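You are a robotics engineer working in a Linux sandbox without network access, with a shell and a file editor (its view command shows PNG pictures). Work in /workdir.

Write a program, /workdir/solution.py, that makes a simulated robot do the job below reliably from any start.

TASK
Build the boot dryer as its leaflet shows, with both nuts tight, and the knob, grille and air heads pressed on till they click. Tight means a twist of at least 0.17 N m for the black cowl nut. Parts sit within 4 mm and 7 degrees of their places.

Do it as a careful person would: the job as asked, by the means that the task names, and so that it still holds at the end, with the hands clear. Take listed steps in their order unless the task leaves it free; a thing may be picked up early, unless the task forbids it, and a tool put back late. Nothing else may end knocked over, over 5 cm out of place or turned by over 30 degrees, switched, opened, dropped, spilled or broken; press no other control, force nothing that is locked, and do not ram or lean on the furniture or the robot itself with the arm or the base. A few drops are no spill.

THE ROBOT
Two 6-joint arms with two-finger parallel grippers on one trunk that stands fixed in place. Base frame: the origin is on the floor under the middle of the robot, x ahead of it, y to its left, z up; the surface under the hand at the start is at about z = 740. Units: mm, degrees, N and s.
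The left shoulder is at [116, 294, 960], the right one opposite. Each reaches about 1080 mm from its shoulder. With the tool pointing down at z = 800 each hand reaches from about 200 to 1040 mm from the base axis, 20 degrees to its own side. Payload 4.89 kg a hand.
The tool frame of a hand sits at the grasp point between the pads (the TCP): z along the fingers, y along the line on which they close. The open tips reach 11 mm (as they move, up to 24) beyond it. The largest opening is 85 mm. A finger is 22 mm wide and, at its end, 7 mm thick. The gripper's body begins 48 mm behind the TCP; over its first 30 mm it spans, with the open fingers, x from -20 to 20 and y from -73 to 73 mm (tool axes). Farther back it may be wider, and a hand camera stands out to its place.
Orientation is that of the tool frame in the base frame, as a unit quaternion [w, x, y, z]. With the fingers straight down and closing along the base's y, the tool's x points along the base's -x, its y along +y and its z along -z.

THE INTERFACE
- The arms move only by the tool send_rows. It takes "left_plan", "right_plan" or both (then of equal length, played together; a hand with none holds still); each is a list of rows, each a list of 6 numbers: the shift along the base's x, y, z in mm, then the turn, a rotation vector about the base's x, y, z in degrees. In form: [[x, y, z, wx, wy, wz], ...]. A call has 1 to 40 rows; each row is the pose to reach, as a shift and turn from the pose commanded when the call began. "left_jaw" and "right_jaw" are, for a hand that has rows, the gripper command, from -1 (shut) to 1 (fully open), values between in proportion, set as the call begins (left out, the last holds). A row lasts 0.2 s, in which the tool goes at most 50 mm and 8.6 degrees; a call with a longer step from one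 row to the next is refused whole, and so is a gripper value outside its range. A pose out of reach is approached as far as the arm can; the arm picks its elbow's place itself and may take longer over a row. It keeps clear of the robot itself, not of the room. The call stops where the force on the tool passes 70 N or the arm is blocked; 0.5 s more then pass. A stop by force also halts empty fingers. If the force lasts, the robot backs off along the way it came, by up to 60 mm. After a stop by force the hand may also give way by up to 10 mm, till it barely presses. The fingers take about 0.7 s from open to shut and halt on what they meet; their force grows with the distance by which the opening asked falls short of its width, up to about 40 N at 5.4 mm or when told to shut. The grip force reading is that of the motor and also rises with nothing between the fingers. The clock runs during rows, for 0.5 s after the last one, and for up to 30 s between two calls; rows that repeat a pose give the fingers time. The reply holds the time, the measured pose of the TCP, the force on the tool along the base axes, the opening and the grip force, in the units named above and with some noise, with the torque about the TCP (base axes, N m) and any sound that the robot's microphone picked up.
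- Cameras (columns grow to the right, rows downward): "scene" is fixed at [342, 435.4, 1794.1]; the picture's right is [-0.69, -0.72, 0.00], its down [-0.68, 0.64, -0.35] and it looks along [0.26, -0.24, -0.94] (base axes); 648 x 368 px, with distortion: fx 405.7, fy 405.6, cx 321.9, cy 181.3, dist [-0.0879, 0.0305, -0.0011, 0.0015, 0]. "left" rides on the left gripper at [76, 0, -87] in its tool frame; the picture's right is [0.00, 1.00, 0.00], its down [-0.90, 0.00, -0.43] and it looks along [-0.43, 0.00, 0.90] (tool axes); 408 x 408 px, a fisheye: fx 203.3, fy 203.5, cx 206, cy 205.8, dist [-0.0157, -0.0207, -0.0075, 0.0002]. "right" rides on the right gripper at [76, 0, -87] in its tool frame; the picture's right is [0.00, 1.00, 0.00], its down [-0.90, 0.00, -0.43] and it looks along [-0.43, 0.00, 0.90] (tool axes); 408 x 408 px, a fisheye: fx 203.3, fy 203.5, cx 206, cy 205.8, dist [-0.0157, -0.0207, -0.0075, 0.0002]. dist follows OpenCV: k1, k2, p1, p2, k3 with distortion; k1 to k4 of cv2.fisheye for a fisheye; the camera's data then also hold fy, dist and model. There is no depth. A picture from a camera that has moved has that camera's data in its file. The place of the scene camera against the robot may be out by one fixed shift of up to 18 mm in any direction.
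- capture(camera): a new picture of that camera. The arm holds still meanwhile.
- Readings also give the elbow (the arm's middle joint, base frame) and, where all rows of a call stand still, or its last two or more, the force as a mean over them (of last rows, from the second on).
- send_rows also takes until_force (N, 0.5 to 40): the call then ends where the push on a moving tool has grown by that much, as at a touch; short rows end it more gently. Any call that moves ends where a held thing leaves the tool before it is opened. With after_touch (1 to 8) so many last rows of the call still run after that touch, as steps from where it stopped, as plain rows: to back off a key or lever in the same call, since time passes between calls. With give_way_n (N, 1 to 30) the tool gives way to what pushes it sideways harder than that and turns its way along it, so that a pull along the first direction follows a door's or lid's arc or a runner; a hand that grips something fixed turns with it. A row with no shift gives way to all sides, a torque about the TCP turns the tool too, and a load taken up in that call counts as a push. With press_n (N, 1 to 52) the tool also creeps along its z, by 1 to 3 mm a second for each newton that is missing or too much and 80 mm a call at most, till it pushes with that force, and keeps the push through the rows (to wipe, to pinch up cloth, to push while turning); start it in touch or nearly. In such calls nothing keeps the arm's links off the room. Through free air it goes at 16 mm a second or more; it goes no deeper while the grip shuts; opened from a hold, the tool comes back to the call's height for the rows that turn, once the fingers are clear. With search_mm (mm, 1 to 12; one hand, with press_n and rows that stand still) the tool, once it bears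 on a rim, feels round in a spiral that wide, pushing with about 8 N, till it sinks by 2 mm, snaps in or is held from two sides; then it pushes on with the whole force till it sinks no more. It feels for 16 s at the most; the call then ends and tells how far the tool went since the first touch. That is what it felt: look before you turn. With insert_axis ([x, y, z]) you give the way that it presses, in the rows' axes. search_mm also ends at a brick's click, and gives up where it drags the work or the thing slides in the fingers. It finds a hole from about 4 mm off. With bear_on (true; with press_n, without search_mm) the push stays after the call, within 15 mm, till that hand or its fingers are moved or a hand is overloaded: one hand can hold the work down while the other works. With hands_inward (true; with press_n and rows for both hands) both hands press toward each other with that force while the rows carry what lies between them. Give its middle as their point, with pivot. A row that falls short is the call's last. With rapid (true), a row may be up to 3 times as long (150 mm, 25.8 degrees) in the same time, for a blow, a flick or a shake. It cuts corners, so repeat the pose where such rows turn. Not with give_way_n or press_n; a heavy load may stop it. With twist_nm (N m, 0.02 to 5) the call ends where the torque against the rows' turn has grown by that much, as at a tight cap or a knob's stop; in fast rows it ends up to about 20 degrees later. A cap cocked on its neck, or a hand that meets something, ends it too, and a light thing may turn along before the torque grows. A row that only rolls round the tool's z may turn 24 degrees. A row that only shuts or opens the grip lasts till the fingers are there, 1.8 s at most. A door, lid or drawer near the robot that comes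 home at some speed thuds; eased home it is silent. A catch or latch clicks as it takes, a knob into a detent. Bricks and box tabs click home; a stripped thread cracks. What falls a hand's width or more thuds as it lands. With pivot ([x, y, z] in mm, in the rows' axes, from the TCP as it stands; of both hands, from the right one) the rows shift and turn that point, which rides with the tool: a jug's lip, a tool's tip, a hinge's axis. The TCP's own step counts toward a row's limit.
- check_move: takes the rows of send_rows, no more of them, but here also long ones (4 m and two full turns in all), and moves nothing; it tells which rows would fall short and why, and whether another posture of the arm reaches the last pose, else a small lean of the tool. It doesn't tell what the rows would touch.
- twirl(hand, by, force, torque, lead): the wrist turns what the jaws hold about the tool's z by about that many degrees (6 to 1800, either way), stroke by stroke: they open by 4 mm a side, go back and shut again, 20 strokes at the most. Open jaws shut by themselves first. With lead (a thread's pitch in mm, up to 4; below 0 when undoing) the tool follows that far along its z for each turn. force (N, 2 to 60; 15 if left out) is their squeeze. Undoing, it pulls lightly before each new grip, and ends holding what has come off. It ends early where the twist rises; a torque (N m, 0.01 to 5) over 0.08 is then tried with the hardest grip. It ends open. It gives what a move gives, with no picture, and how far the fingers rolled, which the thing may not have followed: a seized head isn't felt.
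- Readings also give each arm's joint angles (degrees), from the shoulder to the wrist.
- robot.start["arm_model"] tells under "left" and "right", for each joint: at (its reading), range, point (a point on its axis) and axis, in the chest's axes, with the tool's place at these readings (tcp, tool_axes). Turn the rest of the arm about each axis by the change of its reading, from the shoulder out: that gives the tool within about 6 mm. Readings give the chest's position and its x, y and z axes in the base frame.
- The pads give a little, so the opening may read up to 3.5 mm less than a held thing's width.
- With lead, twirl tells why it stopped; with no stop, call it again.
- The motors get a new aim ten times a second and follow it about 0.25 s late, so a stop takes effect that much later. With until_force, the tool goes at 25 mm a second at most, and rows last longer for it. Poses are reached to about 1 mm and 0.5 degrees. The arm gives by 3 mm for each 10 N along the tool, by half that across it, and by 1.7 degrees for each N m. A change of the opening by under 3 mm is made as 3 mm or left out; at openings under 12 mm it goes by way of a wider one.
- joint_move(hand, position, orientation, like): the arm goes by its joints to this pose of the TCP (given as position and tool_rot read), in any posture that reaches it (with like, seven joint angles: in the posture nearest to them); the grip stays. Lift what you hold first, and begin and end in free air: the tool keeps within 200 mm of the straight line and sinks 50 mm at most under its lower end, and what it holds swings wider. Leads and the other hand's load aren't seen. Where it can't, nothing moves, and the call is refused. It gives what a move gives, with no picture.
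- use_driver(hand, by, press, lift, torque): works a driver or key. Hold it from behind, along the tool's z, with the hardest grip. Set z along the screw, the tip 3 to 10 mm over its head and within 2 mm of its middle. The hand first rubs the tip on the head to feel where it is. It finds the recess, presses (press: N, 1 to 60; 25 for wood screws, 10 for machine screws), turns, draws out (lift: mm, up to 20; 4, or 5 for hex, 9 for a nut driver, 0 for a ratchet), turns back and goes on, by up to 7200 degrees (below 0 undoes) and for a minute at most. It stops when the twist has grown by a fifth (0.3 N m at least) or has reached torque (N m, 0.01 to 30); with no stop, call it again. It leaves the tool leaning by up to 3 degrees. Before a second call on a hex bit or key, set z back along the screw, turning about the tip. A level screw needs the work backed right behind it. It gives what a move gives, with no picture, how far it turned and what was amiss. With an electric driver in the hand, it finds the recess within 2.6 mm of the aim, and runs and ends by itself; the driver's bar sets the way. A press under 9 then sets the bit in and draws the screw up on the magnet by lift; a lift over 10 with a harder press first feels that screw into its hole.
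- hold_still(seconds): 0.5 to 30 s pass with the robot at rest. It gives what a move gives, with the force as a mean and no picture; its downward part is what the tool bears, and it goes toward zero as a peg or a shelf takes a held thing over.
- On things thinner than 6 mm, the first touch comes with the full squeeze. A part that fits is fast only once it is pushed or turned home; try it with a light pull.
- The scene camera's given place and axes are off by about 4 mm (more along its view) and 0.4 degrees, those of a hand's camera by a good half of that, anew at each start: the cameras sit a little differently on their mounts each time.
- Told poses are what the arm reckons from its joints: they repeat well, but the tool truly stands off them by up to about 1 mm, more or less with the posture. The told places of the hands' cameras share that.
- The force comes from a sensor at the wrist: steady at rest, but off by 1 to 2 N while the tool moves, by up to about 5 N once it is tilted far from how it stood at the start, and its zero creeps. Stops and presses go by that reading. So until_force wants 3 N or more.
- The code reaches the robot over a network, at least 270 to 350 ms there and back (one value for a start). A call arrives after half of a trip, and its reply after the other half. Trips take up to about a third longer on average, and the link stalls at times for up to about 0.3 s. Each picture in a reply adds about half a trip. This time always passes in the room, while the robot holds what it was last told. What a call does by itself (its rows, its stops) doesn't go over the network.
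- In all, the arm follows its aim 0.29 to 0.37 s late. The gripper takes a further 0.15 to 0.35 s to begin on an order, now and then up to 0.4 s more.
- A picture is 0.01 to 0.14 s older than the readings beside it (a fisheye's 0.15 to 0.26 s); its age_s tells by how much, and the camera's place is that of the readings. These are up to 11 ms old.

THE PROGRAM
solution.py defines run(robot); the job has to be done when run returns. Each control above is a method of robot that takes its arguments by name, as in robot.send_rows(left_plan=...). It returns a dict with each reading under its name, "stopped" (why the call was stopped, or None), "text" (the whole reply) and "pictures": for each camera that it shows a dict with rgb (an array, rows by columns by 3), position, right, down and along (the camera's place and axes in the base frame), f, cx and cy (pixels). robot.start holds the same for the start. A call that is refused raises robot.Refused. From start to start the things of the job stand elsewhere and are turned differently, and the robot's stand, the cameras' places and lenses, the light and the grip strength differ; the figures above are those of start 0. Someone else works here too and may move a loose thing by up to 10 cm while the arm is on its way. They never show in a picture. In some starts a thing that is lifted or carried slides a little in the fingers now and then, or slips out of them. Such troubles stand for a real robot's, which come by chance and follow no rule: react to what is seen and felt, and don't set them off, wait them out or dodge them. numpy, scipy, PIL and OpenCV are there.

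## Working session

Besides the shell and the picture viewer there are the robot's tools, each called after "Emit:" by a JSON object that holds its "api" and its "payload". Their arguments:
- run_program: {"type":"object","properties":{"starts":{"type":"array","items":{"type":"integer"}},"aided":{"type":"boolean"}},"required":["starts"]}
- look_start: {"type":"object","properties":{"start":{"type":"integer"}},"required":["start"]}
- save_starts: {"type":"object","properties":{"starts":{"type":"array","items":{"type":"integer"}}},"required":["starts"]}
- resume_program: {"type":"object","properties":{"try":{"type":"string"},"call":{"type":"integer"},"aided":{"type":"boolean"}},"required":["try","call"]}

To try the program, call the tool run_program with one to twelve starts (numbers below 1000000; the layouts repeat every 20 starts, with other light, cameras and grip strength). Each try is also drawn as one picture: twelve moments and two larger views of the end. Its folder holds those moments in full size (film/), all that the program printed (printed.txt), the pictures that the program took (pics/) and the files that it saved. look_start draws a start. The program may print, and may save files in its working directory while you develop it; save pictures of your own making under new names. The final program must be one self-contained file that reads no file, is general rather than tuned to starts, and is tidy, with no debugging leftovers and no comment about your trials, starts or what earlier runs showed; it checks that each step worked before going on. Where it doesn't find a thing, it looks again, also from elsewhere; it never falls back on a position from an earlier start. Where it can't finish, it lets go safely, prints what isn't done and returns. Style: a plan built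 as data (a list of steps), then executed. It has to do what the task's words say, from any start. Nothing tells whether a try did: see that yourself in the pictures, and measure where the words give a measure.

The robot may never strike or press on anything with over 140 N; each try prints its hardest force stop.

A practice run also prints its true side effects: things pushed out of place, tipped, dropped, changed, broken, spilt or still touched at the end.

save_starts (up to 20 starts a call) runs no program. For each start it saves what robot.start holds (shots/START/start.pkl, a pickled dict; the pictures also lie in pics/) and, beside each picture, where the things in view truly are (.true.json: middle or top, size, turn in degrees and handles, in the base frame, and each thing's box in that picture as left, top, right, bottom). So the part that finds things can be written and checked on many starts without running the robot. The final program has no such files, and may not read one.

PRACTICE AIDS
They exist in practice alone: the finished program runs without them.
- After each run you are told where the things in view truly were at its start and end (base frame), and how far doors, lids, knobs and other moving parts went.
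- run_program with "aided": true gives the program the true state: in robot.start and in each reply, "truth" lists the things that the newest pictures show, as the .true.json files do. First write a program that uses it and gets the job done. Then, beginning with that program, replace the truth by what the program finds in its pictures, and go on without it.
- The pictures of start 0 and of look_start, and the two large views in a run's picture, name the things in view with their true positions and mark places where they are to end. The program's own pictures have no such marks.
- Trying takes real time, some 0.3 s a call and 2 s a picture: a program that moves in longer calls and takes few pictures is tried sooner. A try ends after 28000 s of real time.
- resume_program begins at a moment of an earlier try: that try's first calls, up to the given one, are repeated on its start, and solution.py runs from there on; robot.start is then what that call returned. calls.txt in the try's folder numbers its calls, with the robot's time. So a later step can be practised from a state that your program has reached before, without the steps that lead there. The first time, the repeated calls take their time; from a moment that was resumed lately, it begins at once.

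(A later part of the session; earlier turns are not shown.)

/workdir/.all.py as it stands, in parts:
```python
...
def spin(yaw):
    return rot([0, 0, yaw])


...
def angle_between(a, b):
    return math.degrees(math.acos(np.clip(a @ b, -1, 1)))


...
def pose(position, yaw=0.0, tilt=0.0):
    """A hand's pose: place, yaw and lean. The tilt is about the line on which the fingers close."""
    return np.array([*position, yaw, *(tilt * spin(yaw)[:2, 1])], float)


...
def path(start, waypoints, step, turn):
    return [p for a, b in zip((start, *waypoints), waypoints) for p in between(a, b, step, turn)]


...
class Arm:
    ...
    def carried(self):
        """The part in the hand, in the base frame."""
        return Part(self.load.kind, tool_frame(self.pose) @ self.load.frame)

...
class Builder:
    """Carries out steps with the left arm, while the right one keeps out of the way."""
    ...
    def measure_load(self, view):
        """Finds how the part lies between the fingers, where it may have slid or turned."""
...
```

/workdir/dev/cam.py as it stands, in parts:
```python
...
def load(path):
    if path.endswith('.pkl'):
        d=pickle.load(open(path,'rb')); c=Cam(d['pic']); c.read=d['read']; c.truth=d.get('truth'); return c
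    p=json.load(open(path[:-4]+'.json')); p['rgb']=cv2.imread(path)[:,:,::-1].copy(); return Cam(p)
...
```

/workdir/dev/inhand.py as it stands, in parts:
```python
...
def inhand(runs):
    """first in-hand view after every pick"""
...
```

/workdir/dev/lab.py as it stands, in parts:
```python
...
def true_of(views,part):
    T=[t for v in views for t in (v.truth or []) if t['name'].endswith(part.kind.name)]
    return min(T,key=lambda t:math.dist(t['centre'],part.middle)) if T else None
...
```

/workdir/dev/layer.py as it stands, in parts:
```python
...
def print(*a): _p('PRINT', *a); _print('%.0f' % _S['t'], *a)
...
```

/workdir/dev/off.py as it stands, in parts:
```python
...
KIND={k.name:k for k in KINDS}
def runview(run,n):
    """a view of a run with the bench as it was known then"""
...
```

View /workdir/pics/a.png

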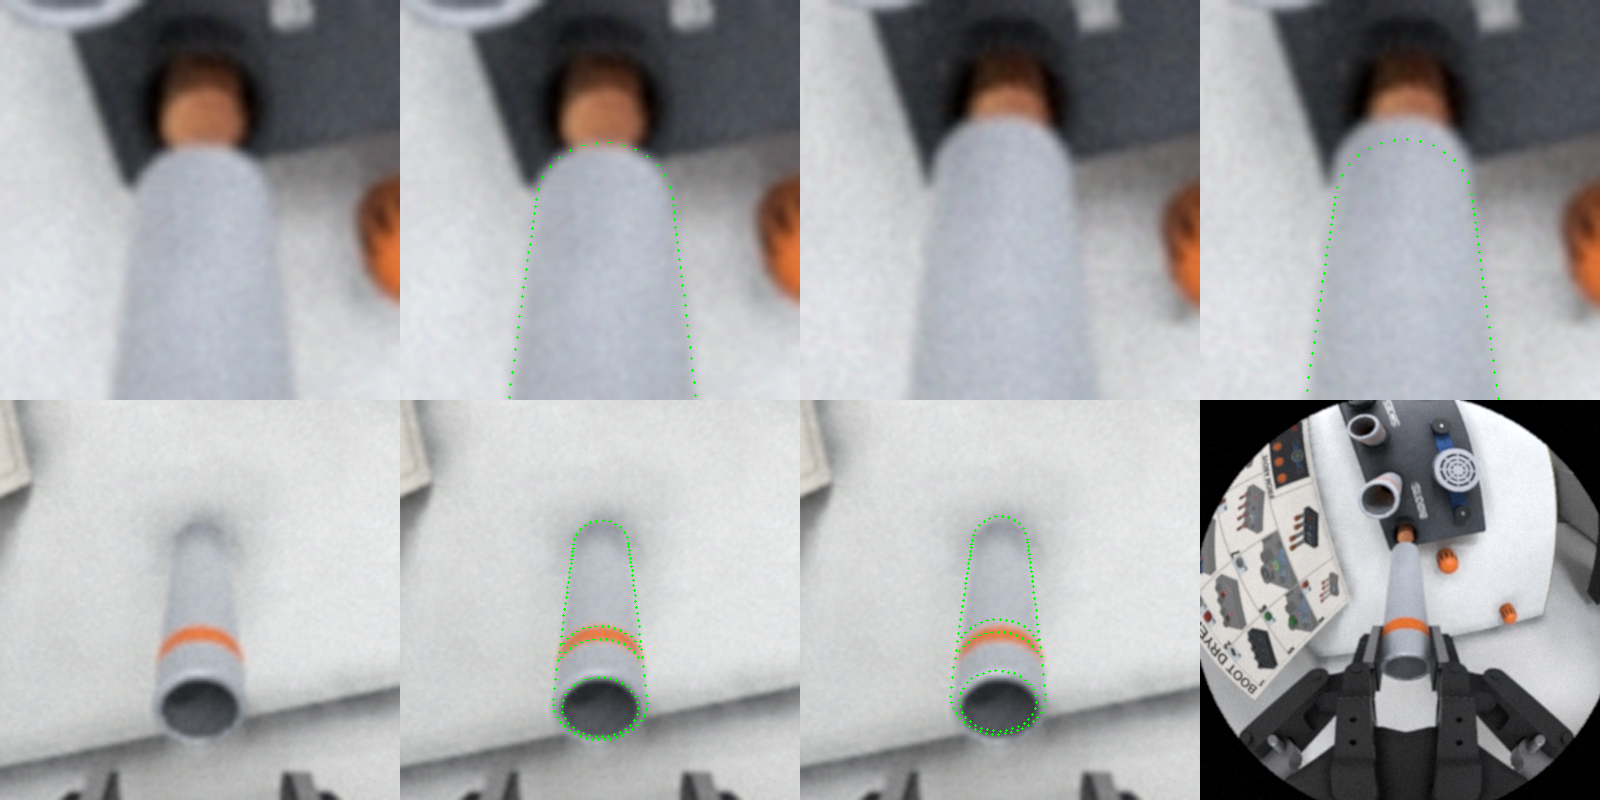

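```bash
cd /workdir && cat > dev/t68.py <<'E'
exec(open('/workdir/dev/lab.py').read())
# collect first in-hand views of all recent runs
out=[]
for d in sorted(glob.glob('/workdir/runs/01[5789]*')+glob.glob('/workdir/runs/02[3-9]*')):
    run=os.path.basename(d); fs=sorted(glob.glob(d+'/v*.pkl')); prev=None
    for n,f in enumerate(fs):
        x=pickle.load(open(f,'rb'))
        if x.get('load') and prev is not None and not prev.get('load') and x['load'][0] in KIND: out.append((run,n))
        prev=x
pickle.dump(out,open('/workdir/dev/inhand.pkl','wb')); print(len(out))
E
OMP_NUM_THREADS=1 python dev/t68.py; cat > dev/t69.py <<'E'
exec(open('/workdir/dev/lab.py').read())
class B: pass
R={}; odd=[]
for run,n in pickle.load(open('/workdir/dev/inhand.pkl','rb')):
    try: v=runview(run,n)
    except Exception as e: continue
    p0=v.arm.carried()
    if p0.frame.tilt>10: continue
    s=B(); s.arm=v.arm; Builder.measure_load(s,v); p=v.arm.carried(); t=true_of([v],p)
    d=(p.frame.origin-p0.frame.origin); h=spin(v.arm.pose[3]).T@d; turn=angle_between(p.axis,p0.axis)
    e0=np.array(t['centre'])-p0.middle if t and math.dist(t['centre'],p.middle)<40 else None
    slid=e0 is not None and (abs(e0[2])>3 or abs(t['tilt']-p0.frame.tilt)>2.5)
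    if not slid: R.setdefault(p.kind.name,[]).append([*h,turn])
    if slid or abs(h[0])>2 or abs(h[2])>3 or turn>2.5:
        odd.append(f"{'SLID' if slid else '    '} {run} {n} {p.kind.name} moved {h.round(1)} turn {turn:.1f} lean {np.hypot(*v.arm.pose[4:]):.0f}"+(f" | true-prior {(spin(v.arm.pose[3]).T@e0).round(1)} tilt {t['tilt']}" if e0 is not None else ''))
for k,x in R.items():
    x=np.array(x); print('%-16s'%k,len(x),'mean',x.mean(0).round(1),'sd',x.std(0).round(1),'max',np.abs(x).max(0).round(1))
print('\n'.join(sorted(odd)))
E
OMP_NUM_THREADS=1 python dev/t69.py | cut -c1-150
```

```text
609
heat knob        36 mean [ 0.4  0.1 -0.3  0.2] sd [0.4 0.1 0.7 0.3] max [2.  0.2 2.9 1.4]
fan wheel        32 mean [-0.4  0.1  0.8  0.8] sd [0.5 0.2 0.4 1. ] max [1.6 0.5 1.4 6.3]
fan cowl         29 mean [-0.1  0.4  0.7  0.4] sd [0.4 0.3 0.5 0.3] max [1.  1.  1.5 1.6]
cowl nut         66 mean [0.3 0.1 0.4 0.6] sd [0.5 0.1 0.5 2. ] max [ 3.   0.3  2.3 12.1]
dust filter      28 mean [ 0.5  0.1 -0.5  0.3] sd [0.3 0.2 0.4 0.2] max [0.9 0.4 2.1 1. ]
fan grille       26 mean [-0.7  0.1  1.8  1.1] sd [0.3 0.3 0.4 0.5] max [1.7 0.8 2.7 1.9]
cedar cartridge  104 mean [-0.1  0.   0.4  0.4] sd [0.3 0.2 0.5 0.2] max [0.9 0.6 1.7 1.1]
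short air tube   54 mean [0.  0.1 1.4 0.5] sd [0.6 0.3 0.7 0.3] max [2.4 0.7 2.9 1.6]
long air tube    41 mean [-0.1 -0.1  1.4  0.4] sd [1.1 0.4 0.9 0.5] max [6.5 1.1 3.4 3.6]
air head         133 mean [-0.3  0.2  0.9  0.8] sd [0.5 0.2 0.5 0.6] max [2.1 0.5 1.9 5.6]
     017_start119 76 long air tube moved [-0.2 -0.3  3.2] turn 0.5 lean 0 | true-prior [-0.5 -0.8 -0.5] tilt 0
     017_start119 80 long air tube moved [-0.6 -0.2  3.1] turn 0.4 lean 7 | true-prior [-1.2 -0.3  0.3] tilt 1
     018_start125 359 air head moved [ 2.1  0.5 -0.5] turn 5.6 lean 45
     019_start123 169 short air tube moved [-2.4  0.1  2.6] turn 1.6 lean 45 | true-prior [-0.7  0.2  2.4] tilt 0
     023_start144 15 fan wheel moved [-1.6  0.4  0.2] turn 6.3 lean 0 | true-prior [-1.3 -0.1  0.5] tilt 0
     023_start147 164 cowl nut moved [3.  0.2 2.3] turn 12.1 lean 0 | true-prior [-0.4 -0.   0.3] tilt 0
     023_start147 77 cowl nut moved [2.9 0.1 1.9] turn 12.1 lean 0 | true-prior [-1.3  0.1  0.7] tilt 0
     023_start148 67 long air tube moved [6.5 0.  3.4] turn 3.6 lean 15 | true-prior [-2.7 -0.1 -0.1] tilt 0
SLID 015_start101 54 cedar cartridge moved [0. 0. 0.] turn 0.0 lean 0 | true-prior [-1.8 -1.6 -0.7] tilt 7
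SLID 017_start101 216 air head moved [-0.8  0.3 -3.3] turn 0.2 lean 0 | true-prior [-1.3 -0.  -5.9] tilt 1
SLID 017_start117 133 air head moved [2.4 0.3 0.3] turn 5.1 lean 45 | true-prior [-0.1 -0.1  2.2] tilt 4
SLID 017_start117 17 heat knob moved [ 0.5  0.1 -1.4] turn 0.1 lean 0 | true-prior [-1.5  0.3 -2.7] tilt 180
SLID 017_start117 21 heat knob moved [0.2 0.2 0.7] turn 0.0 lean 0 | true-prior [-2.2  0.7  0.7] tilt 179
SLID 017_start117 30 heat knob moved [-0.6  0.2 -0.8] turn 0.3 lean 3 | true-prior [-1.7  0.2 -1.6] tilt 177
SLID 017_start117 39 heat knob moved [ 1.3  0.1 -0.4] turn 0.6 lean 2 | true-prior [ 0.  -0.1 -2.9] tilt 177
SLID 017_start117 44 heat knob moved [-0.5  0.1  0.5] turn 0.1 lean 0 | true-prior [-2.8 -0.2  0.2] tilt 178
SLID 017_start119 62 short air tube moved [-1.3 -0.1  0.4] turn 1.3 lean 23 | true-prior [ 0.1  0.1 -8.6] tilt 3
SLID 017_start119 71 long air tube moved [  0.   -0.2 -15.3] turn 0.9 lean 0 | true-prior [ -0.5   0.2 -19.3] tilt 1
SLID 018_start120 129 cedar cartridge moved [0.3 0.2 0.5] turn 0.2 lean 0 | true-prior [-1.1 -0.5  0.2] tilt 180
SLID 018_start125 119 cedar cartridge moved [ 1.6 -0.   0.6] turn 0.3 lean 30 | true-prior [ 0.3 -0.   3.3] tilt 1
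SLID 018_start125 73 dust filter moved [ 1.5  0.2 -0.2] turn 0.2 lean 0 | true-prior [-0.5  0.1 -0. ] tilt 180
SLID 018_start127 108 cedar cartridge moved [0.9 0.2 0.9] turn 1.0 lean 60 | true-prior [ 0.5  1.  -1.3] tilt 180
SLID 018_start127 111 cedar cartridge moved [-0.2 -0.1  0.2] turn 0.3 lean 0 | true-prior [-1.3  0.3  0.2] tilt 179
SLID 018_start127 133 cedar cartridge moved [ 0.8  0.2 -0.3] turn 0.4 lean 45 | true-prior [-0.1  0.1 -1.6] tilt 180
SLID 018_start127 136 cedar cartridge moved [-0.3 -0.1  0.3] turn 0.5 lean 0 | true-prior [-1.5 -0.6 -0.5] tilt 179
SLID 019_start123 111 cedar cartridge moved [ 1.6 -0.1  0.3] turn 1.0 lean 45 | true-prior [ 0.4 -0.8 -0.2] tilt 180
SLID 019_start123 114 cedar cartridge moved [0.1 0.2 0.4] turn 0.1 lean 0 | true-prior [-0.5  0.8  0.2] tilt 178
SLID 019_start123 144 cedar cartridge moved [ 1.3 -0.3  0.9] turn 1.2 lean 45 | true-prior [ 0.8 -0.   0.3] tilt 179
SLID 019_start123 147 cedar cartridge moved [-0.1 -0.   0.3] turn 0.2 lean 0 | true-prior [-0.9 -0.1 -0.3] tilt 180
SLID 019_start126 205 cedar cartridge moved [-0.3  0.1  0.5] turn 0.3 lean 37 | true-prior [-0.8 -1.5  1.6] tilt 177
SLID 019_start126 208 cedar cartridge moved [0.1 0.3 0.7] turn 0.1 lean 0 | true-prior [ 0.2 -0.3  0.3] tilt 179
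SLID 019_start131 139 cedar cartridge moved [-6.6  0.1  3.1] turn 11.6 lean 45 | true-prior [-0.1  0.2  1. ] tilt 180
SLID 019_start131 143 cedar cartridge moved [ 0.   0.3 -0.1] turn 0.1 lean 0 | true-prior [-1.5  0.3 -0.1] tilt 179
SLID 019_start134 41 fan wheel moved [-1.   0.2 -0.1] turn 0.3 lean 52 | true-prior [-0.1 -0.   2.8] tilt 4
SLID 023_start140 30 heat knob moved [-0.   0.1 -0.4] turn 0.1 lean 0 | true-prior [-1.3 -0.2  0. ] tilt 4
SLID 023_start141 51 cedar cartridge moved [0. 0. 0.] turn 0.0 lean 0 | true-prior [-0.8 -2.5  0.6] tilt 9
```

```bash
cd /workdir && wc -l src/*.py && cat src/00_head.py src/10_geometry.py src/20_arm.py
```

```text
   15 src/00_head.py
  167 src/10_geometry.py
  208 src/20_arm.py
  141 src/30_view.py
  149 src/40_fit.py
  210 src/50_things.py
  275 src/60_bench.py
  214 src/70_planner.py
  396 src/80_builder.py
   40 src/90_plan.py
 1815 total
import heapq
import math
from contextlib import suppress
from dataclasses import dataclass, field
from functools import lru_cache, partial
from itertools import chain, islice, takewhile

import cv2
import numpy as np
from scipy import ndimage
from scipy.spatial.transform import Rotation

TABLE = 740.0


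# ------------------------------------------------------------------ geometry

UP = np.array([0.0, 0.0, 1.0])
DOWN = np.diag([-1.0, 1.0, -1.0])


def rot(degrees):
    return cv2.Rodrigues(np.radians(np.asarray(degrees, float)))[0]


def rotvec(matrix):
    return Rotation.from_matrix(matrix).as_rotvec(degrees=True)


def spin(yaw):
    return rot([0, 0, yaw])


def unit(v):
    return v / (np.linalg.norm(v, axis=-1, keepdims=True) + 1e-12)


def wrap(angle, period=360.0):
    return (angle + period / 2) % period - period / 2


def angle_between(a, b):
    return math.degrees(math.acos(np.clip(a @ b, -1, 1)))


def heading_of(v):
    return math.degrees(math.atan2(v[1], v[0]))


def lean_to(axis):
    """The shortest turn that takes the vertical to this axis, as a rotation vector."""
    side = np.cross(UP, axis)
    if np.linalg.norm(side) < 1e-9:
        return np.array([0.0 if axis[2] > 0 else 180.0, 0, 0])
    return unit(side) * math.degrees(math.atan2(np.linalg.norm(side), axis[2]))


def pose(position, yaw=0.0, tilt=0.0):
    """A hand's pose: place, yaw and lean. The tilt is about the line on which the fingers close."""
    return np.array([*position, yaw, *(tilt * spin(yaw)[:2, 1])], float)


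def attitude(p):
    return rot([p[4], p[5], 0]) @ spin(p[3]) @ DOWN


def pose_of(position, matrix, yaw_near):
    lean = lean_to(-matrix[:, 2])
    flat = rot(-lean) @ matrix @ DOWN
    yaw = heading_of(flat[:, 0])
    return np.array([*position, yaw_near + wrap(yaw - yaw_near), lean[0], lean[1]])


def raised(p, by):
    return p + np.array([0, 0, by, 0, 0, 0])


def at_height(p, z):
    return raised(p, z - p[2])


def between(a, b, step, turn):
    """Evenly spaced poses after a, up to and including b."""
    d = b - a
    swing = np.linalg.norm(d[3:])
    n = max(1, math.ceil(np.linalg.norm(d[:3]) / step), math.ceil(swing / turn))
    return [a + d * k / n for k in range(1, n + 1)]


def path(start, waypoints, step, turn):
    return [p for a, b in zip((start, *waypoints), waypoints) for p in between(a, b, step, turn)]


@dataclass
class Frame:
    """Where a rigid thing is: its origin and its axes (as columns)."""
    origin: np.ndarray
    axes: np.ndarray = field(default_factory=lambda: np.eye(3))

    def out(self, points):
        return np.asarray(points, float) @ self.axes.T + self.origin

    def into(self, points):
        return (np.asarray(points, float) - self.origin) @ self.axes

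    def __matmul__(self, other):
        return Frame(self.out(other.origin), self.axes @ other.axes)

    def inverse(self):
        return Frame(-self.origin @ self.axes, self.axes.T)

    @property
    def yaw(self):
        return heading_of(self.axes[:, 0])

    @property
    def tilt(self):
        return angle_between(self.axes[:, 2], UP)


def standing(x, y, z=TABLE, yaw=0.0):
    return Frame(np.array([x, y, z], float), spin(yaw))


def tool_frame(p):
    return Frame(p[:3].copy(), attitude(p))


@dataclass
class Solid:
    """A box between two corners of a frame or, if round, the cylinder within that box."""
    frame: Frame
    low: tuple
    high: tuple
    round: bool = False

    def __post_init__(self):
        self.middle = self.frame.out((np.array(self.high) + self.low) / 2)
        self.size = math.dist(self.high, self.low) / 2

    def distance(self, points):
        half = (np.array(self.high) - self.low) / 2
        q = np.abs(self.frame.into(points) - self.low - half)
        if self.round:
            d = np.stack([np.hypot(q[..., 0], q[..., 1]) - half[0], q[..., 2] - half[2]], -1)
        else:
            d = q - half
        return np.linalg.norm(np.maximum(d, 0), axis=-1) + np.minimum(d.max(-1), 0)

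    def hides(self, eye, points):
        """Which points lie behind this solid, as seen from the eye."""
        start = self.frame.into(eye)
        way = self.frame.into(points) - start + 1e-9
        a, b = (self.low - start) / way, (self.high - start) / way
        enter, leave = np.minimum(a, b), np.maximum(a, b)
        if self.round:
            o = start[:2] - (np.array(self.high[:2]) + self.low[:2]) / 2
            radius = (self.high[0] - self.low[0]) / 2
            w2, ow = (way[..., :2] ** 2).sum(-1), way[..., :2] @ o
            root = np.sqrt(np.maximum(ow ** 2 - w2 * (o @ o - radius ** 2), 0))
            enter[..., 0], leave[..., 0] = (-ow - root) / w2, (-ow + root) / w2
        enter, leave = enter.max(-1), leave.min(-1)
        return (enter < leave) & (enter < 1) & (leave > 0)


def post(frame, radius, bottom, top, at=(0, 0)):
    return Solid(frame, (at[0] - radius, at[1] - radius, bottom), (at[0] + radius, at[1] + radius, top), True)


def clearance(balls, solids):
    """The least distance between any ball (x, y, z, radius) and any solid."""
    return min(((s.distance(balls[:, :3]) - balls[:, 3]).min() for s in solids), default=1e3)


def beads(a, b, radius, count):
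    return [[*p, radius] for p in np.linspace(a, b, count)]


def placed(frame, balls):
    return np.c_[frame.out(balls[:, :3]), balls[:, 3]]


# ------------------------------------------------------------------ the robot

def tip_reach(gap):
    """How far the finger tips reach beyond the TCP at this opening."""
    return math.sqrt(57.15 ** 2 - (gap / 2 - 4.9) ** 2) - 33.2


@lru_cache(maxsize=None)
def hand_balls(gap):
    """The gripper with its camera as balls in the tool frame."""
    half, tip = gap / 2, tip_reach(gap)
    balls = [[0, 0, -100, 43], [0, 0, -140, 41], [0, 0, -180, 41], [81, 0, -101, 20], [55, 0, -116, 11]]
    balls += [[-45, y, z, 18] for y in (-8, 8) for z in (-97, -113)]
    balls += [[0, y, -70, 21] for y in (-15, 0, 15)]
    knee = np.array([np.interp(gap, (0, 40, 85), v) for v in ((55, 61, 62), (-66, -76, -89))])
    for s in (-1, 1):
        for x in (-10, 0, 10):
            balls += [[x, s * (half + y), tip - 1, 1] for y in (1, 6)]
            balls += beads((0.7 * x, s * (half + 9.5), tip - 10), (0.7 * x, s * (half + 9.5), tip - 40), 4.5, 5)
        for x in (-7, 7):
            balls += beads((x, s * (half + 12), tip - 44), (x, s * (half + 26), tip - 49), 7.5, 3)
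            balls += beads((0.6 * x, s * (half + 26), tip - 54), (0.6 * x, s * knee[0], knee[1]), 8, 6)
            balls += beads((1.8 * x, s * (half + 8), tip - 48), (1.8 * x, s * 14, -77), 8, 5)
        balls += beads((0, s * knee[0], knee[1]), (0, s * 35, -84), 11, 3)
    return np.array(balls, float)


def hand_solids(frame, gap):
    """The fingers and the palm as far as they block the hand camera's view."""
    half, tip = gap / 2, tip_reach(gap)
    return [Solid(frame, (-14, half - 2, -40), (14, half + 16, tip + 3)),
            Solid(frame, (-14, -half - 16, -40), (14, 2 - half, tip + 3)),
            Solid(frame, (-22, half - 2, -200), (22, 80, tip - 35)),
            Solid(frame, (-22, -80, -200), (22, 2 - half, tip - 35)),
            Solid(frame, (-24, -80, -200), (24, 80, -46))]


def hub_of(p):
    """Where the wrist's last joint is in this pose."""
    return tool_frame(p).out([0, 0, -242])


class Trouble(Exception):
    """A step did not go as planned."""


class Arm:
    """One arm: its readings, its kinematics and its moves."""

    def __init__(self, robot, side):
        self.robot, self.side = robot, side
        start = robot.start
        model = start["arm_model"][side]
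        chest = Frame(np.array(start["chest position"], float), np.array(start["chest axes"], float).T)
        self.joints = [i for i, axis in enumerate(model["axis"]) if np.linalg.norm(axis) > 0.5]
        self.zero = np.array(model["at"], float)[self.joints]
        self.limits = np.array(model["range"], float)[self.joints].T
        self.pivots = chest.out(np.array(model["point"])[self.joints])
        self.shafts = unit(np.array(model["axis"], float)[self.joints]) @ chest.axes.T
        self.tool = chest @ Frame(np.array(model["tcp"], float), np.array(model["tool_axes"], float).T)
        self.mount = np.zeros(6)
        self.zero_yaw = pose_of(self.tool.origin, self.tool.axes, 0.0)[3]
        self.heard = ""
        self.load, self.grasped = None, 0.0
        self.note(start)
        self.home = self.pose.copy()

    def ask(self, control, **arguments):
        try:
            return getattr(self.robot, control)(**arguments)
        except self.robot.Refused as refusal:
            raise Trouble(f"the robot refused: {refusal}") from refusal

    def note(self, reply):
        w, x, y, z = reply[self.side + "_tool_rot"]
        matrix = Rotation.from_quat([x, y, z, w]).as_matrix()
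        self.angles = np.array(reply[self.side + "_joint angles"], float)[self.joints]
        turned = (self.angles - self.zero)[[0, 5]] @ self.shafts[[0, 5], 2]
        self.pose = pose_of(reply[self.side + "_position"], matrix, self.zero_yaw + turned)
        self.gap = reply[self.side + "_finger_gap"]
        self.force = np.array(reply[self.side + "_wrist_force"], float)
        self.stopped = reply["stopped"]
        self.heard += str(reply.get("heard", ""))
        self.reply = reply

    def forward(self, angles):
        """The tool's frame, and each joint's pivot and shaft, at these joint angles."""
        link, pivots, shafts = Frame(np.zeros(3)), [], []
        for pivot, shaft, angle in zip(self.pivots, self.shafts, angles - self.zero):
            pivots.append(link.out(pivot))
            shafts.append(link.axes @ shaft)
            turn = rot(shaft * angle)
            link = link @ Frame(pivot - turn @ pivot, turn)
        return link @ self.tool, np.array(pivots), np.array(shafts)

    def solve(self, p, angles=None):
        """The joint angles for a pose, a little inside their ranges; None if there are none."""
        goal = tool_frame(p)
        if angles is None:
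            a, b = (v[:2] - self.pivots[0, :2] for v in (self.tool.origin, goal.origin))
            swing = wrap(heading_of(b) - heading_of(a))
            angles = self.zero.copy()
            angles[0] += swing * self.shafts[0, 2]
            angles[5] += (p[3] - self.zero_yaw - swing) * self.shafts[5, 2]
            if not self.limits[0, 5] - 20 < angles[5] < self.limits[1, 5] + 20:
                return None
        low, high = self.limits[0] + (3, 3, 10, 3, 3, 3), self.limits[1] - 3
        for _ in range(25):
            angles = np.clip(angles, low, high)
            tool, pivots, shafts = self.forward(angles)
            error = np.r_[goal.origin - tool.origin, 200 * cv2.Rodrigues(goal.axes @ tool.axes.T)[0].ravel()]
            if np.linalg.norm(error) < 1:
                return angles
            rates = np.r_[np.cross(shafts, tool.origin - pivots).T, 200 * shafts.T]
            step = np.degrees(np.linalg.solve(rates.T @ rates + 100 * np.eye(6), rates.T @ error))
            angles = angles + step * min(1, 25 / np.abs(step).max())
        return None

    def link_balls(self, angles):
        """Elbow, forearm and wrist as balls."""
        tool, pivots, _ = self.forward(angles)
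        elbow, wrist, knuckle = pivots[2:5]
        hub = tool.out([0, 0, -242])
        outward, backward, onward = unit(wrist - knuckle), unit(knuckle - hub), unit(wrist - elbow)
        caps = (wrist + 24 * outward, knuckle + 24 * backward, tool.out([0, 0, -266]), tool.out([0, 0, -215]))
        return np.array(beads(elbow, elbow - 130 * outward, 60, 3) + beads(elbow, wrist, 42, 8)
                        + beads(wrist, knuckle, 42, 4) + beads(knuckle, hub, 44, 3)
                        + [[*p, 44] for p in caps] + [[*wrist + 46 * onward, 39]])

    def rows(self, poses):
        back = attitude(self.pose).T
        rows, last = [], np.zeros(3)
        for p in poses:
            turn = rotvec(attitude(p) @ back)
            other = turn - 360 * unit(turn)
            last = other if np.linalg.norm(other - last) < np.linalg.norm(turn - last) else turn
            rows.append([float(v) for v in (*(p[:3] - self.pose[:3]), *last)])
        return rows

    def jaw(self, gap):
        return {self.side + "_jaw": float(np.clip(gap / 42.5 - 1, -1, 1))}

    def reaches(self, *waypoints):
        """Asks the robot whether it can go this way without meeting itself or its limits."""
        reply = self.ask("check_move", **{self.side + "_plan": self.rows(path(self.pose, waypoints, 200, 45))})
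        return "would fall short" not in reply["text"]

    def move(self, *waypoints, gap=None, step=42.0, settle=1, **options):
        """Goes through the waypoints in straight lines; tells whether it got to the last."""
        poses = []
        for a, b in zip((self.pose, *waypoints), waypoints):
            poses += between(a, b, step, 7.5) + [b] * (math.dist(a, b) > 20)
        poses += poses[-1:] * (settle - (math.dist(a, b) > 20))
        if gap is not None:
            options.update(self.jaw(gap))
        while poses:
            batch, poses = poses[:36], poses[36:]
            rows = self.rows(batch + batch[-1:] * bool(poses))
            self.note(self.ask("send_rows", **{self.side + "_plan": rows}, **options))
            miss = self.pose - batch[-1]
            if self.stopped or np.linalg.norm(miss[:3]) > 6 or np.linalg.norm(miss[3:]) > 4:
                return False
            if poses and np.linalg.norm(miss[:3]) > 1:
                poses = between(self.pose, poses[0], step, 7.5) + poses[1:]
        return True

    def go(self, *waypoints, **options):
        """A move through free air, which has to arrive; an arm that is blocked draws back along its way."""
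        start = self.pose
        arrived = self.move(*waypoints, **options)
        if not arrived and not self.stopped and math.dist(self.pose, waypoints[-1]) < 15:
            arrived = self.move(waypoints[-1], **options)
        why = self.stopped or "it fell short"
        if "blocked" in why:
            trail = path(start, waypoints, 20, 4)
            self.move(([start] * 3 + trail)[np.argmin([math.dist(p, self.pose) for p in trail])])
        self.check_load()
        if not arrived:
            raise Trouble(f"the {self.side} arm did not get through: {why}")

    @property
    def holds(self):
        return bool(self.load) and abs(self.gap - self.grasped) < 4.5

    def check_load(self):
        if self.load and not self.holds:
            raise Trouble(f"the {self.load.kind.name} slipped out of the fingers")

    def grip(self, gap):
        """Opens or shuts the fingers on the spot."""
        self.note(self.ask("send_rows", **{self.side + "_plan": [[0.0] * 6]}, **self.jaw(gap)))

    def lower(self, *waypoints, force, step):
        """Goes down till a push of that force ends it, and eases off what push is left."""
        self.move(*waypoints, step=step, until_force=force)
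        strain = self.pose[2] - waypoints[-1][2]
        if strain > 1 and not self.stopped:
            self.move(raised(self.pose, strain))
        self.check_load()

    def carried(self):
        """The part in the hand, in the base frame."""
        return Part(self.load.kind, tool_frame(self.pose) @ self.load.frame)

    def look(self):
        reply = self.ask("capture", camera=self.side)
        return View(reply["pictures"][self.side], self)
```

```bash
cd /workdir && cat src/30_view.py src/40_fit.py
```

```text
# ------------------------------------------------------------------ pictures

GAMMA = 2.2


class View:
    """One picture of a hand camera, scaled so that the table is white (1, 1, 1)."""

    def __init__(self, picture, arm):
        self.arm, self.gap = arm, arm.gap
        self.tool = tool_frame(arm.pose)
        u, _, vt = np.linalg.svd(np.array([picture[k] for k in ("right", "down", "along")], float).T)
        self.told = Frame(np.array(picture["position"], float), u @ vt)
        self.focus = np.array([picture["f"], picture["fy"]], float)
        self.middle = np.array([picture["cx"], picture["cy"]], float)
        self.dist = np.array(picture["dist"], float)
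        self.blinds = hand_solids(self.tool, arm.gap)
        rgb = np.asarray(picture["rgb"], np.float32)
        self.size = np.array(rgb.shape[1::-1])
        least = rgb.min(2)
        low, high = np.percentile(least[least > 8], (75, 95))
        self.rgb = rgb / np.median(rgb[(least >= low) & (least <= high)], 0)
        self.maps = {}

    def camera(self, mount=None):
        mount = self.arm.mount if mount is None else mount
        return self.told @ Frame(mount[:3], rot(mount[3:]))

    @property
    def eye(self):
        return self.told.out(self.arm.mount[:3])

    def project(self, points, mount=None):
        q = self.camera(mount).into(points)
        r = np.hypot(q[..., 0], q[..., 1]) + 1e-9
        angle = np.minimum(np.arctan2(r, q[..., 2]), 1.3)
        a2, k = angle * angle, self.dist
        bent = angle * (1 + a2 * (k[0] + a2 * (k[1] + a2 * (k[2] + a2 * k[3]))))
        return q[..., :2] * (bent / r)[..., None] * self.focus + self.middle

    def shows(self, points, pixels, blinds=()):
        """Which points are in the picture and hidden neither by the hand nor by the given solids."""
        seen = np.linalg.norm(pixels - self.middle, axis=-1) < self.size.max() / 2 - 9
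        eye = self.eye
        rays = unit(points - eye)
        for solid in (*self.blinds, *blinds):
            way = solid.middle - eye
            tangent = way @ way - solid.size ** 2
            doubt = seen & (rays @ way > (math.sqrt(tangent) if tangent > 0 else -np.inf))
            if doubt.any():
                seen[doubt] = ~solid.hides(eye, points[doubt])
        return seen

    def map(self, name):
        if name not in self.maps:
            self.maps[name] = np.ascontiguousarray(MAPS[name](self), np.float32)
        return self.maps[name]

    def sample(self, name, pixels):
        image = self.map(name)
        flat = pixels.reshape(-1, 2).astype(np.float32)
        rows = np.pad(flat, ((0, 1024 - len(flat) % 1024), (0, 0))).reshape(-1, 1024, 2)
        values = cv2.remap(image, rows, None, cv2.INTER_LINEAR, borderMode=cv2.BORDER_REPLICATE)
        return values.reshape(-1, *image.shape[2:])[:len(flat)].reshape(pixels.shape[:-1] + image.shape[2:])


def blur(image, sigma):
    return cv2.GaussianBlur(image, (0, 0), sigma)


def ramp(x, zero, one):
    return np.clip((x - zero) / (one - zero), 0, 1)


def tinted(view, hue, spread):
    hsv = view.map("hsv")
    return (ramp(np.abs(wrap(hsv[..., 0] - hue)), spread + 6, spread)
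            * ramp(hsv[..., 1], 0.2, 0.36) * ramp(hsv[..., 2], 0.1, 0.18))


def slotted(view):
    slots = cv2.morphologyEx(view.map("light"), cv2.MORPH_BLACKHAT, np.ones((5, 5), np.uint8))
    return ramp(blur(slots, 1.5), 0.012, 0.045) * ramp(view.map("hsv")[..., 1], 0.3, 0.2)


MAPS = {
    "smooth": lambda v: blur(v.rgb ** GAMMA, 0.6) ** (1 / GAMMA),
    "light": lambda v: v.map("smooth").mean(2),
    "hsv": lambda v: cv2.cvtColor(v.map("smooth"), cv2.COLOR_RGB2HSV),
    "dark": lambda v: ramp(v.map("light"), 0.68, 0.42),
    "black": lambda v: v.map("dark") * ramp(np.ptp(v.map("smooth"), axis=2), 0.16, 0.08),
    "red": lambda v: tinted(v, 0, 9),
    "orange": lambda v: tinted(v, 23, 10),
    "green": lambda v: tinted(v, 128, 25),
    "blue": lambda v: tinted(v, 215, 15),
    "slotted": slotted,
    "marked": lambda v: np.maximum(v.map("dark"), ramp(v.map("hsv")[..., 1], 0.15, 0.3)),
}


def mosaic(views, name, xs, ys, z, unseen=0.0, blinds=()):
    """The mean of a map over all views, on a level grid."""
    points = np.stack(np.meshgrid(xs, ys, [z], indexing="ij"), -1)[:, :, 0]
    total, weight = np.full(points.shape[:2], 1e-3 * unseen), np.full(points.shape[:2], 1e-3)
    for view in views:
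        pixels = view.project(points)
        w = view.shows(points, pixels, blinds) * (300 / np.linalg.norm(points - view.eye, axis=-1)) ** 2
        total += w * view.sample(name, pixels)
        weight += w
    return total / weight


def find_pattern(views, dark, light, xs, ys, yaws):
    """Where on the table a pattern of dark and light points fits best: its frame and contrast."""
    cell = xs[1] - xs[0]
    points = np.r_[dark, light]
    weights = np.r_[np.full(len(dark), 1 / len(dark)), np.full(len(light), -1 / len(light))]
    rim = int(np.hypot(points[:, 0], points[:, 1]).max() / cell) + 2
    wide = [a[0] + cell * np.arange(-rim, len(a) + rim) for a in (xs, ys)]
    layers = {z: mosaic(views, "dark", *wide, TABLE + z, 0.5) for z in set(points[:, 2])}
    best = (None, -1.0)
    for yaw in yaws:
        score = np.zeros((len(xs), len(ys)))
        cells = np.round((points @ spin(yaw).T)[:, :2] / cell).astype(int) + rim
        for (i, j), z, weight in zip(cells, points[:, 2], weights):
            score += weight * layers[z][i:i + len(xs), j:j + len(ys)]
        i, j = np.unravel_index(score.argmax(), score.shape)
        if score[i, j] > best[1]:
            best = (standing(xs[i], ys[j], TABLE, yaw), score[i, j])
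    return best


def grid(xs, ys, z):
    return np.array([(x, y, z) for x in xs for y in ys], float)


def border(x, y, z, count):
    xs, ys = np.linspace(-x, x, count), np.linspace(-y, y, 2 * count)
    return np.r_[grid((-x, x), ys, z), grid(xs, (-y, y), z)]


# ------------------------------------------------------------------ fitting shapes to pictures

LIGHT, RED, GREEN, BLUE = np.array([[1, 1, 1], [3, -3, 0], [-3, 3, 0], [-3, 0, 3]]) / 3
SHADE, ORANGE = -LIGHT, -BLUE
MOUNT_SLACK = np.array([3, 3, 3, 0.3, 0.3, 0.3])


@dataclass
class Line:
    """The outline of a convex set of points, as pictures show it.

    It is an "edge" with more of the tone inside, a "border" with more on either side, or a "stripe" of the tone.
    """
    points: np.ndarray
    tone: np.ndarray
    form: str = "edge"
    look: str = None
    faces: object = None
    facing: float = 0.15
    unless: tuple = ()
    weight: float = 1.0

    def trace(self, view, frame, blinds):
        """The visible samples of the line: in the thing's frame, in the picture, and their outward normals."""
        eye = frame.into(view.eye)
        rays = self.points - eye
        q = rays @ rot(lean_to(unit(rays.mean(0))))
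        flat = view.focus[0] * q[:, :2] / np.maximum(q[:, 2:], 1)
        loop = cv2.convexHull(flat.astype(np.float32), returnPoints=False).ravel()
        loop = np.r_[loop, loop[0]]
        run = np.r_[0, np.cumsum(np.linalg.norm(np.diff(flat[loop], axis=0), axis=1))]
        at = np.linspace(0, run[-1], int(np.clip(run[-1] / 2.5, 12, 120)), endpoint=False)
        at = (at + np.array([[0], [-1], [1]])) % run[-1]
        points = np.stack([np.interp(at, run, c) for c in self.points[loop].T], -1)
        pixels = view.project(frame.out(points))
        normals = unit(pixels[2] - pixels[1])[:, ::-1] * (1, -1)
        points, pixels = points[0], pixels[0]
        seen = view.shows(frame.out(points), pixels, blinds)
        if self.faces is not None:
            seen &= (self.faces(points) * unit(eye - points)).sum(1) > self.facing
        for solid in self.unless:
            seen &= ~solid.hides(eye, 2 * points - eye)
        return points[seen], pixels[seen], normals[seen], seen.mean()

    def search(self, view, pixels, normals, reach):
        """How far out along each normal the line shows best, and how strongly."""
        steps = np.arange(-reach - 3, reach + 3.1, 0.5)
        colours = view.sample("smooth", pixels[:, None] + steps[:, None] * normals[:, None])
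        tones = colours @ self.tone
        if self.form == "stripe":
            answer = tones[:, 4:-4] - (tones[:, :-8] + tones[:, 8:]) / 2
        else:
            answer = tones[:, 2:-6] - tones[:, 6:-2]
        if self.form == "border":
            answer = np.abs(answer)
        peaks = answer[:, 2:-2] * ((answer[:, 2:-2] >= answer[:, 1:-3]) & (answer[:, 2:-2] >= answer[:, 3:-1]))
        best = (peaks * (1 - 0.4 * (steps[6:-6] / reach) ** 2)).argmax(1)
        rows, near = np.arange(len(pixels))[:, None], best[:, None] + np.arange(13)
        if self.form == "stripe":
            profile = tones[rows, near][:, 3:-3]
            profile = profile - profile.min(1, keepdims=True)
        else:
            light = colours[rows, near] ** GAMMA
            profile = ((light[:, 2:-4] - light[:, 4:-2]) * (light[:, 3] - light[:, 9])[:, None]).sum(2)
        crest = np.maximum(profile - 0.6 * profile.max(1, keepdims=True), 0) + 1e-12
        return (crest * steps[near[:, 3:-3]]).sum(1) / crest.sum(1), np.maximum(peaks[rows[:, 0], best], 0)


def upward(points):
    return UP


def downward(points):
    return -UP


def sideways(points):
    return unit(points * (1, 1, 0))


def ring(radius, z, at=(0, 0)):
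    angles = np.linspace(0, 2 * np.pi, 48, endpoint=False)
    return np.c_[at[0] + radius * np.cos(angles), at[1] + radius * np.sin(angles), np.full(48, z)]


def lathe(*profile):
    return np.concatenate([ring(*p) for p in profile])


def sightings(views, lines, frame, reach, blinds):
    """For each view and line: the samples, where the picture shows them, their normals and their weights."""
    for view in views:
        for line in lines:
            points, pixels, normals, _ = line.trace(view, frame, blinds)
            if len(points):
                offsets, strength = line.search(view, pixels, normals, reach)
                weights = line.weight * ramp(strength, 0.015, 0.08)
                yield view, points, pixels + offsets[:, None] * normals, normals, weights


def fit(views, lines, frame, slack, reaches=(5, 3, 2, 1.5), blinds=(), pivot=None, learner=None):
    """Shifts and turns a thing by about the slack, in the pivot's axes, till its lines meet the pictures.

    The mount of the learner's camera is fitted along with it.
    """
    pivot = pivot or Frame(frame.origin)
    start, mount = pivot.inverse() @ frame, learner.mount if learner else np.zeros(6)
    slack = np.r_[slack, MOUNT_SLACK * bool(learner)]
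    free = np.flatnonzero(slack)
    state = np.r_[np.zeros(6), mount]

    def moved(x):
        return pivot @ Frame(x[:3], rot(x[3:6])) @ start

    def misses(x, seen):
        return np.concatenate([((view.project(moved(x).out(points), x[6:] if view.arm is learner else None)
                                 - found) * normals).sum(1) for view, points, found, normals, _ in seen])

    for reach in reaches:
        seen = list(sightings(views, lines, moved(state), reach, blinds))
        if not seen:
            break
        miss, weights = misses(state, seen), np.concatenate([s[4] for s in seen])
        rates = np.stack([misses(state + 0.1 * np.eye(12)[k], seen) - miss for k in free], 1) / 0.1
        pull, step = slack[free] ** -2.0, np.zeros(len(free))
        for scale in reach * np.array([2, 1, 0.5, 0.3, 0.2, 0.2]):
            w = weights / (1 + ((miss + rates @ step) / scale) ** 2)
            step = -np.linalg.solve(rates.T * w @ rates + np.diag(pull), rates.T @ (w * miss) + pull * state[free])
        state[free] += step
        if learner:
            learner.mount = state[6:].copy()
    return moved(state)


def match(views, lines, frame, blinds=(), reach=1.5):
    """How well the pictures bear out a thing in this frame, from 0 to 1, and how much of it they show."""
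    good = shown = 1e-6
    for view in views:
        nearness = min(1, 300 / np.linalg.norm(frame.origin - view.eye)) ** 2
        for line in lines:
            _, pixels, normals, share = line.trace(view, frame, blinds)
            if len(pixels):
                offsets, strength = line.search(view, pixels, normals, reach + 1)
                marks = ramp(strength, 0.015, 0.06) * ramp(np.abs(offsets), 1.2 * reach, 0.5 * reach)
                if line.look:
                    marks *= view.sample(line.look, pixels - 2.5 * normals)
                good += nearness * share * line.weight * marks.mean()
                shown += nearness * share * line.weight
    return good / (shown + 0.02), shown / sum(line.weight for line in lines if line.faces is not downward)
```

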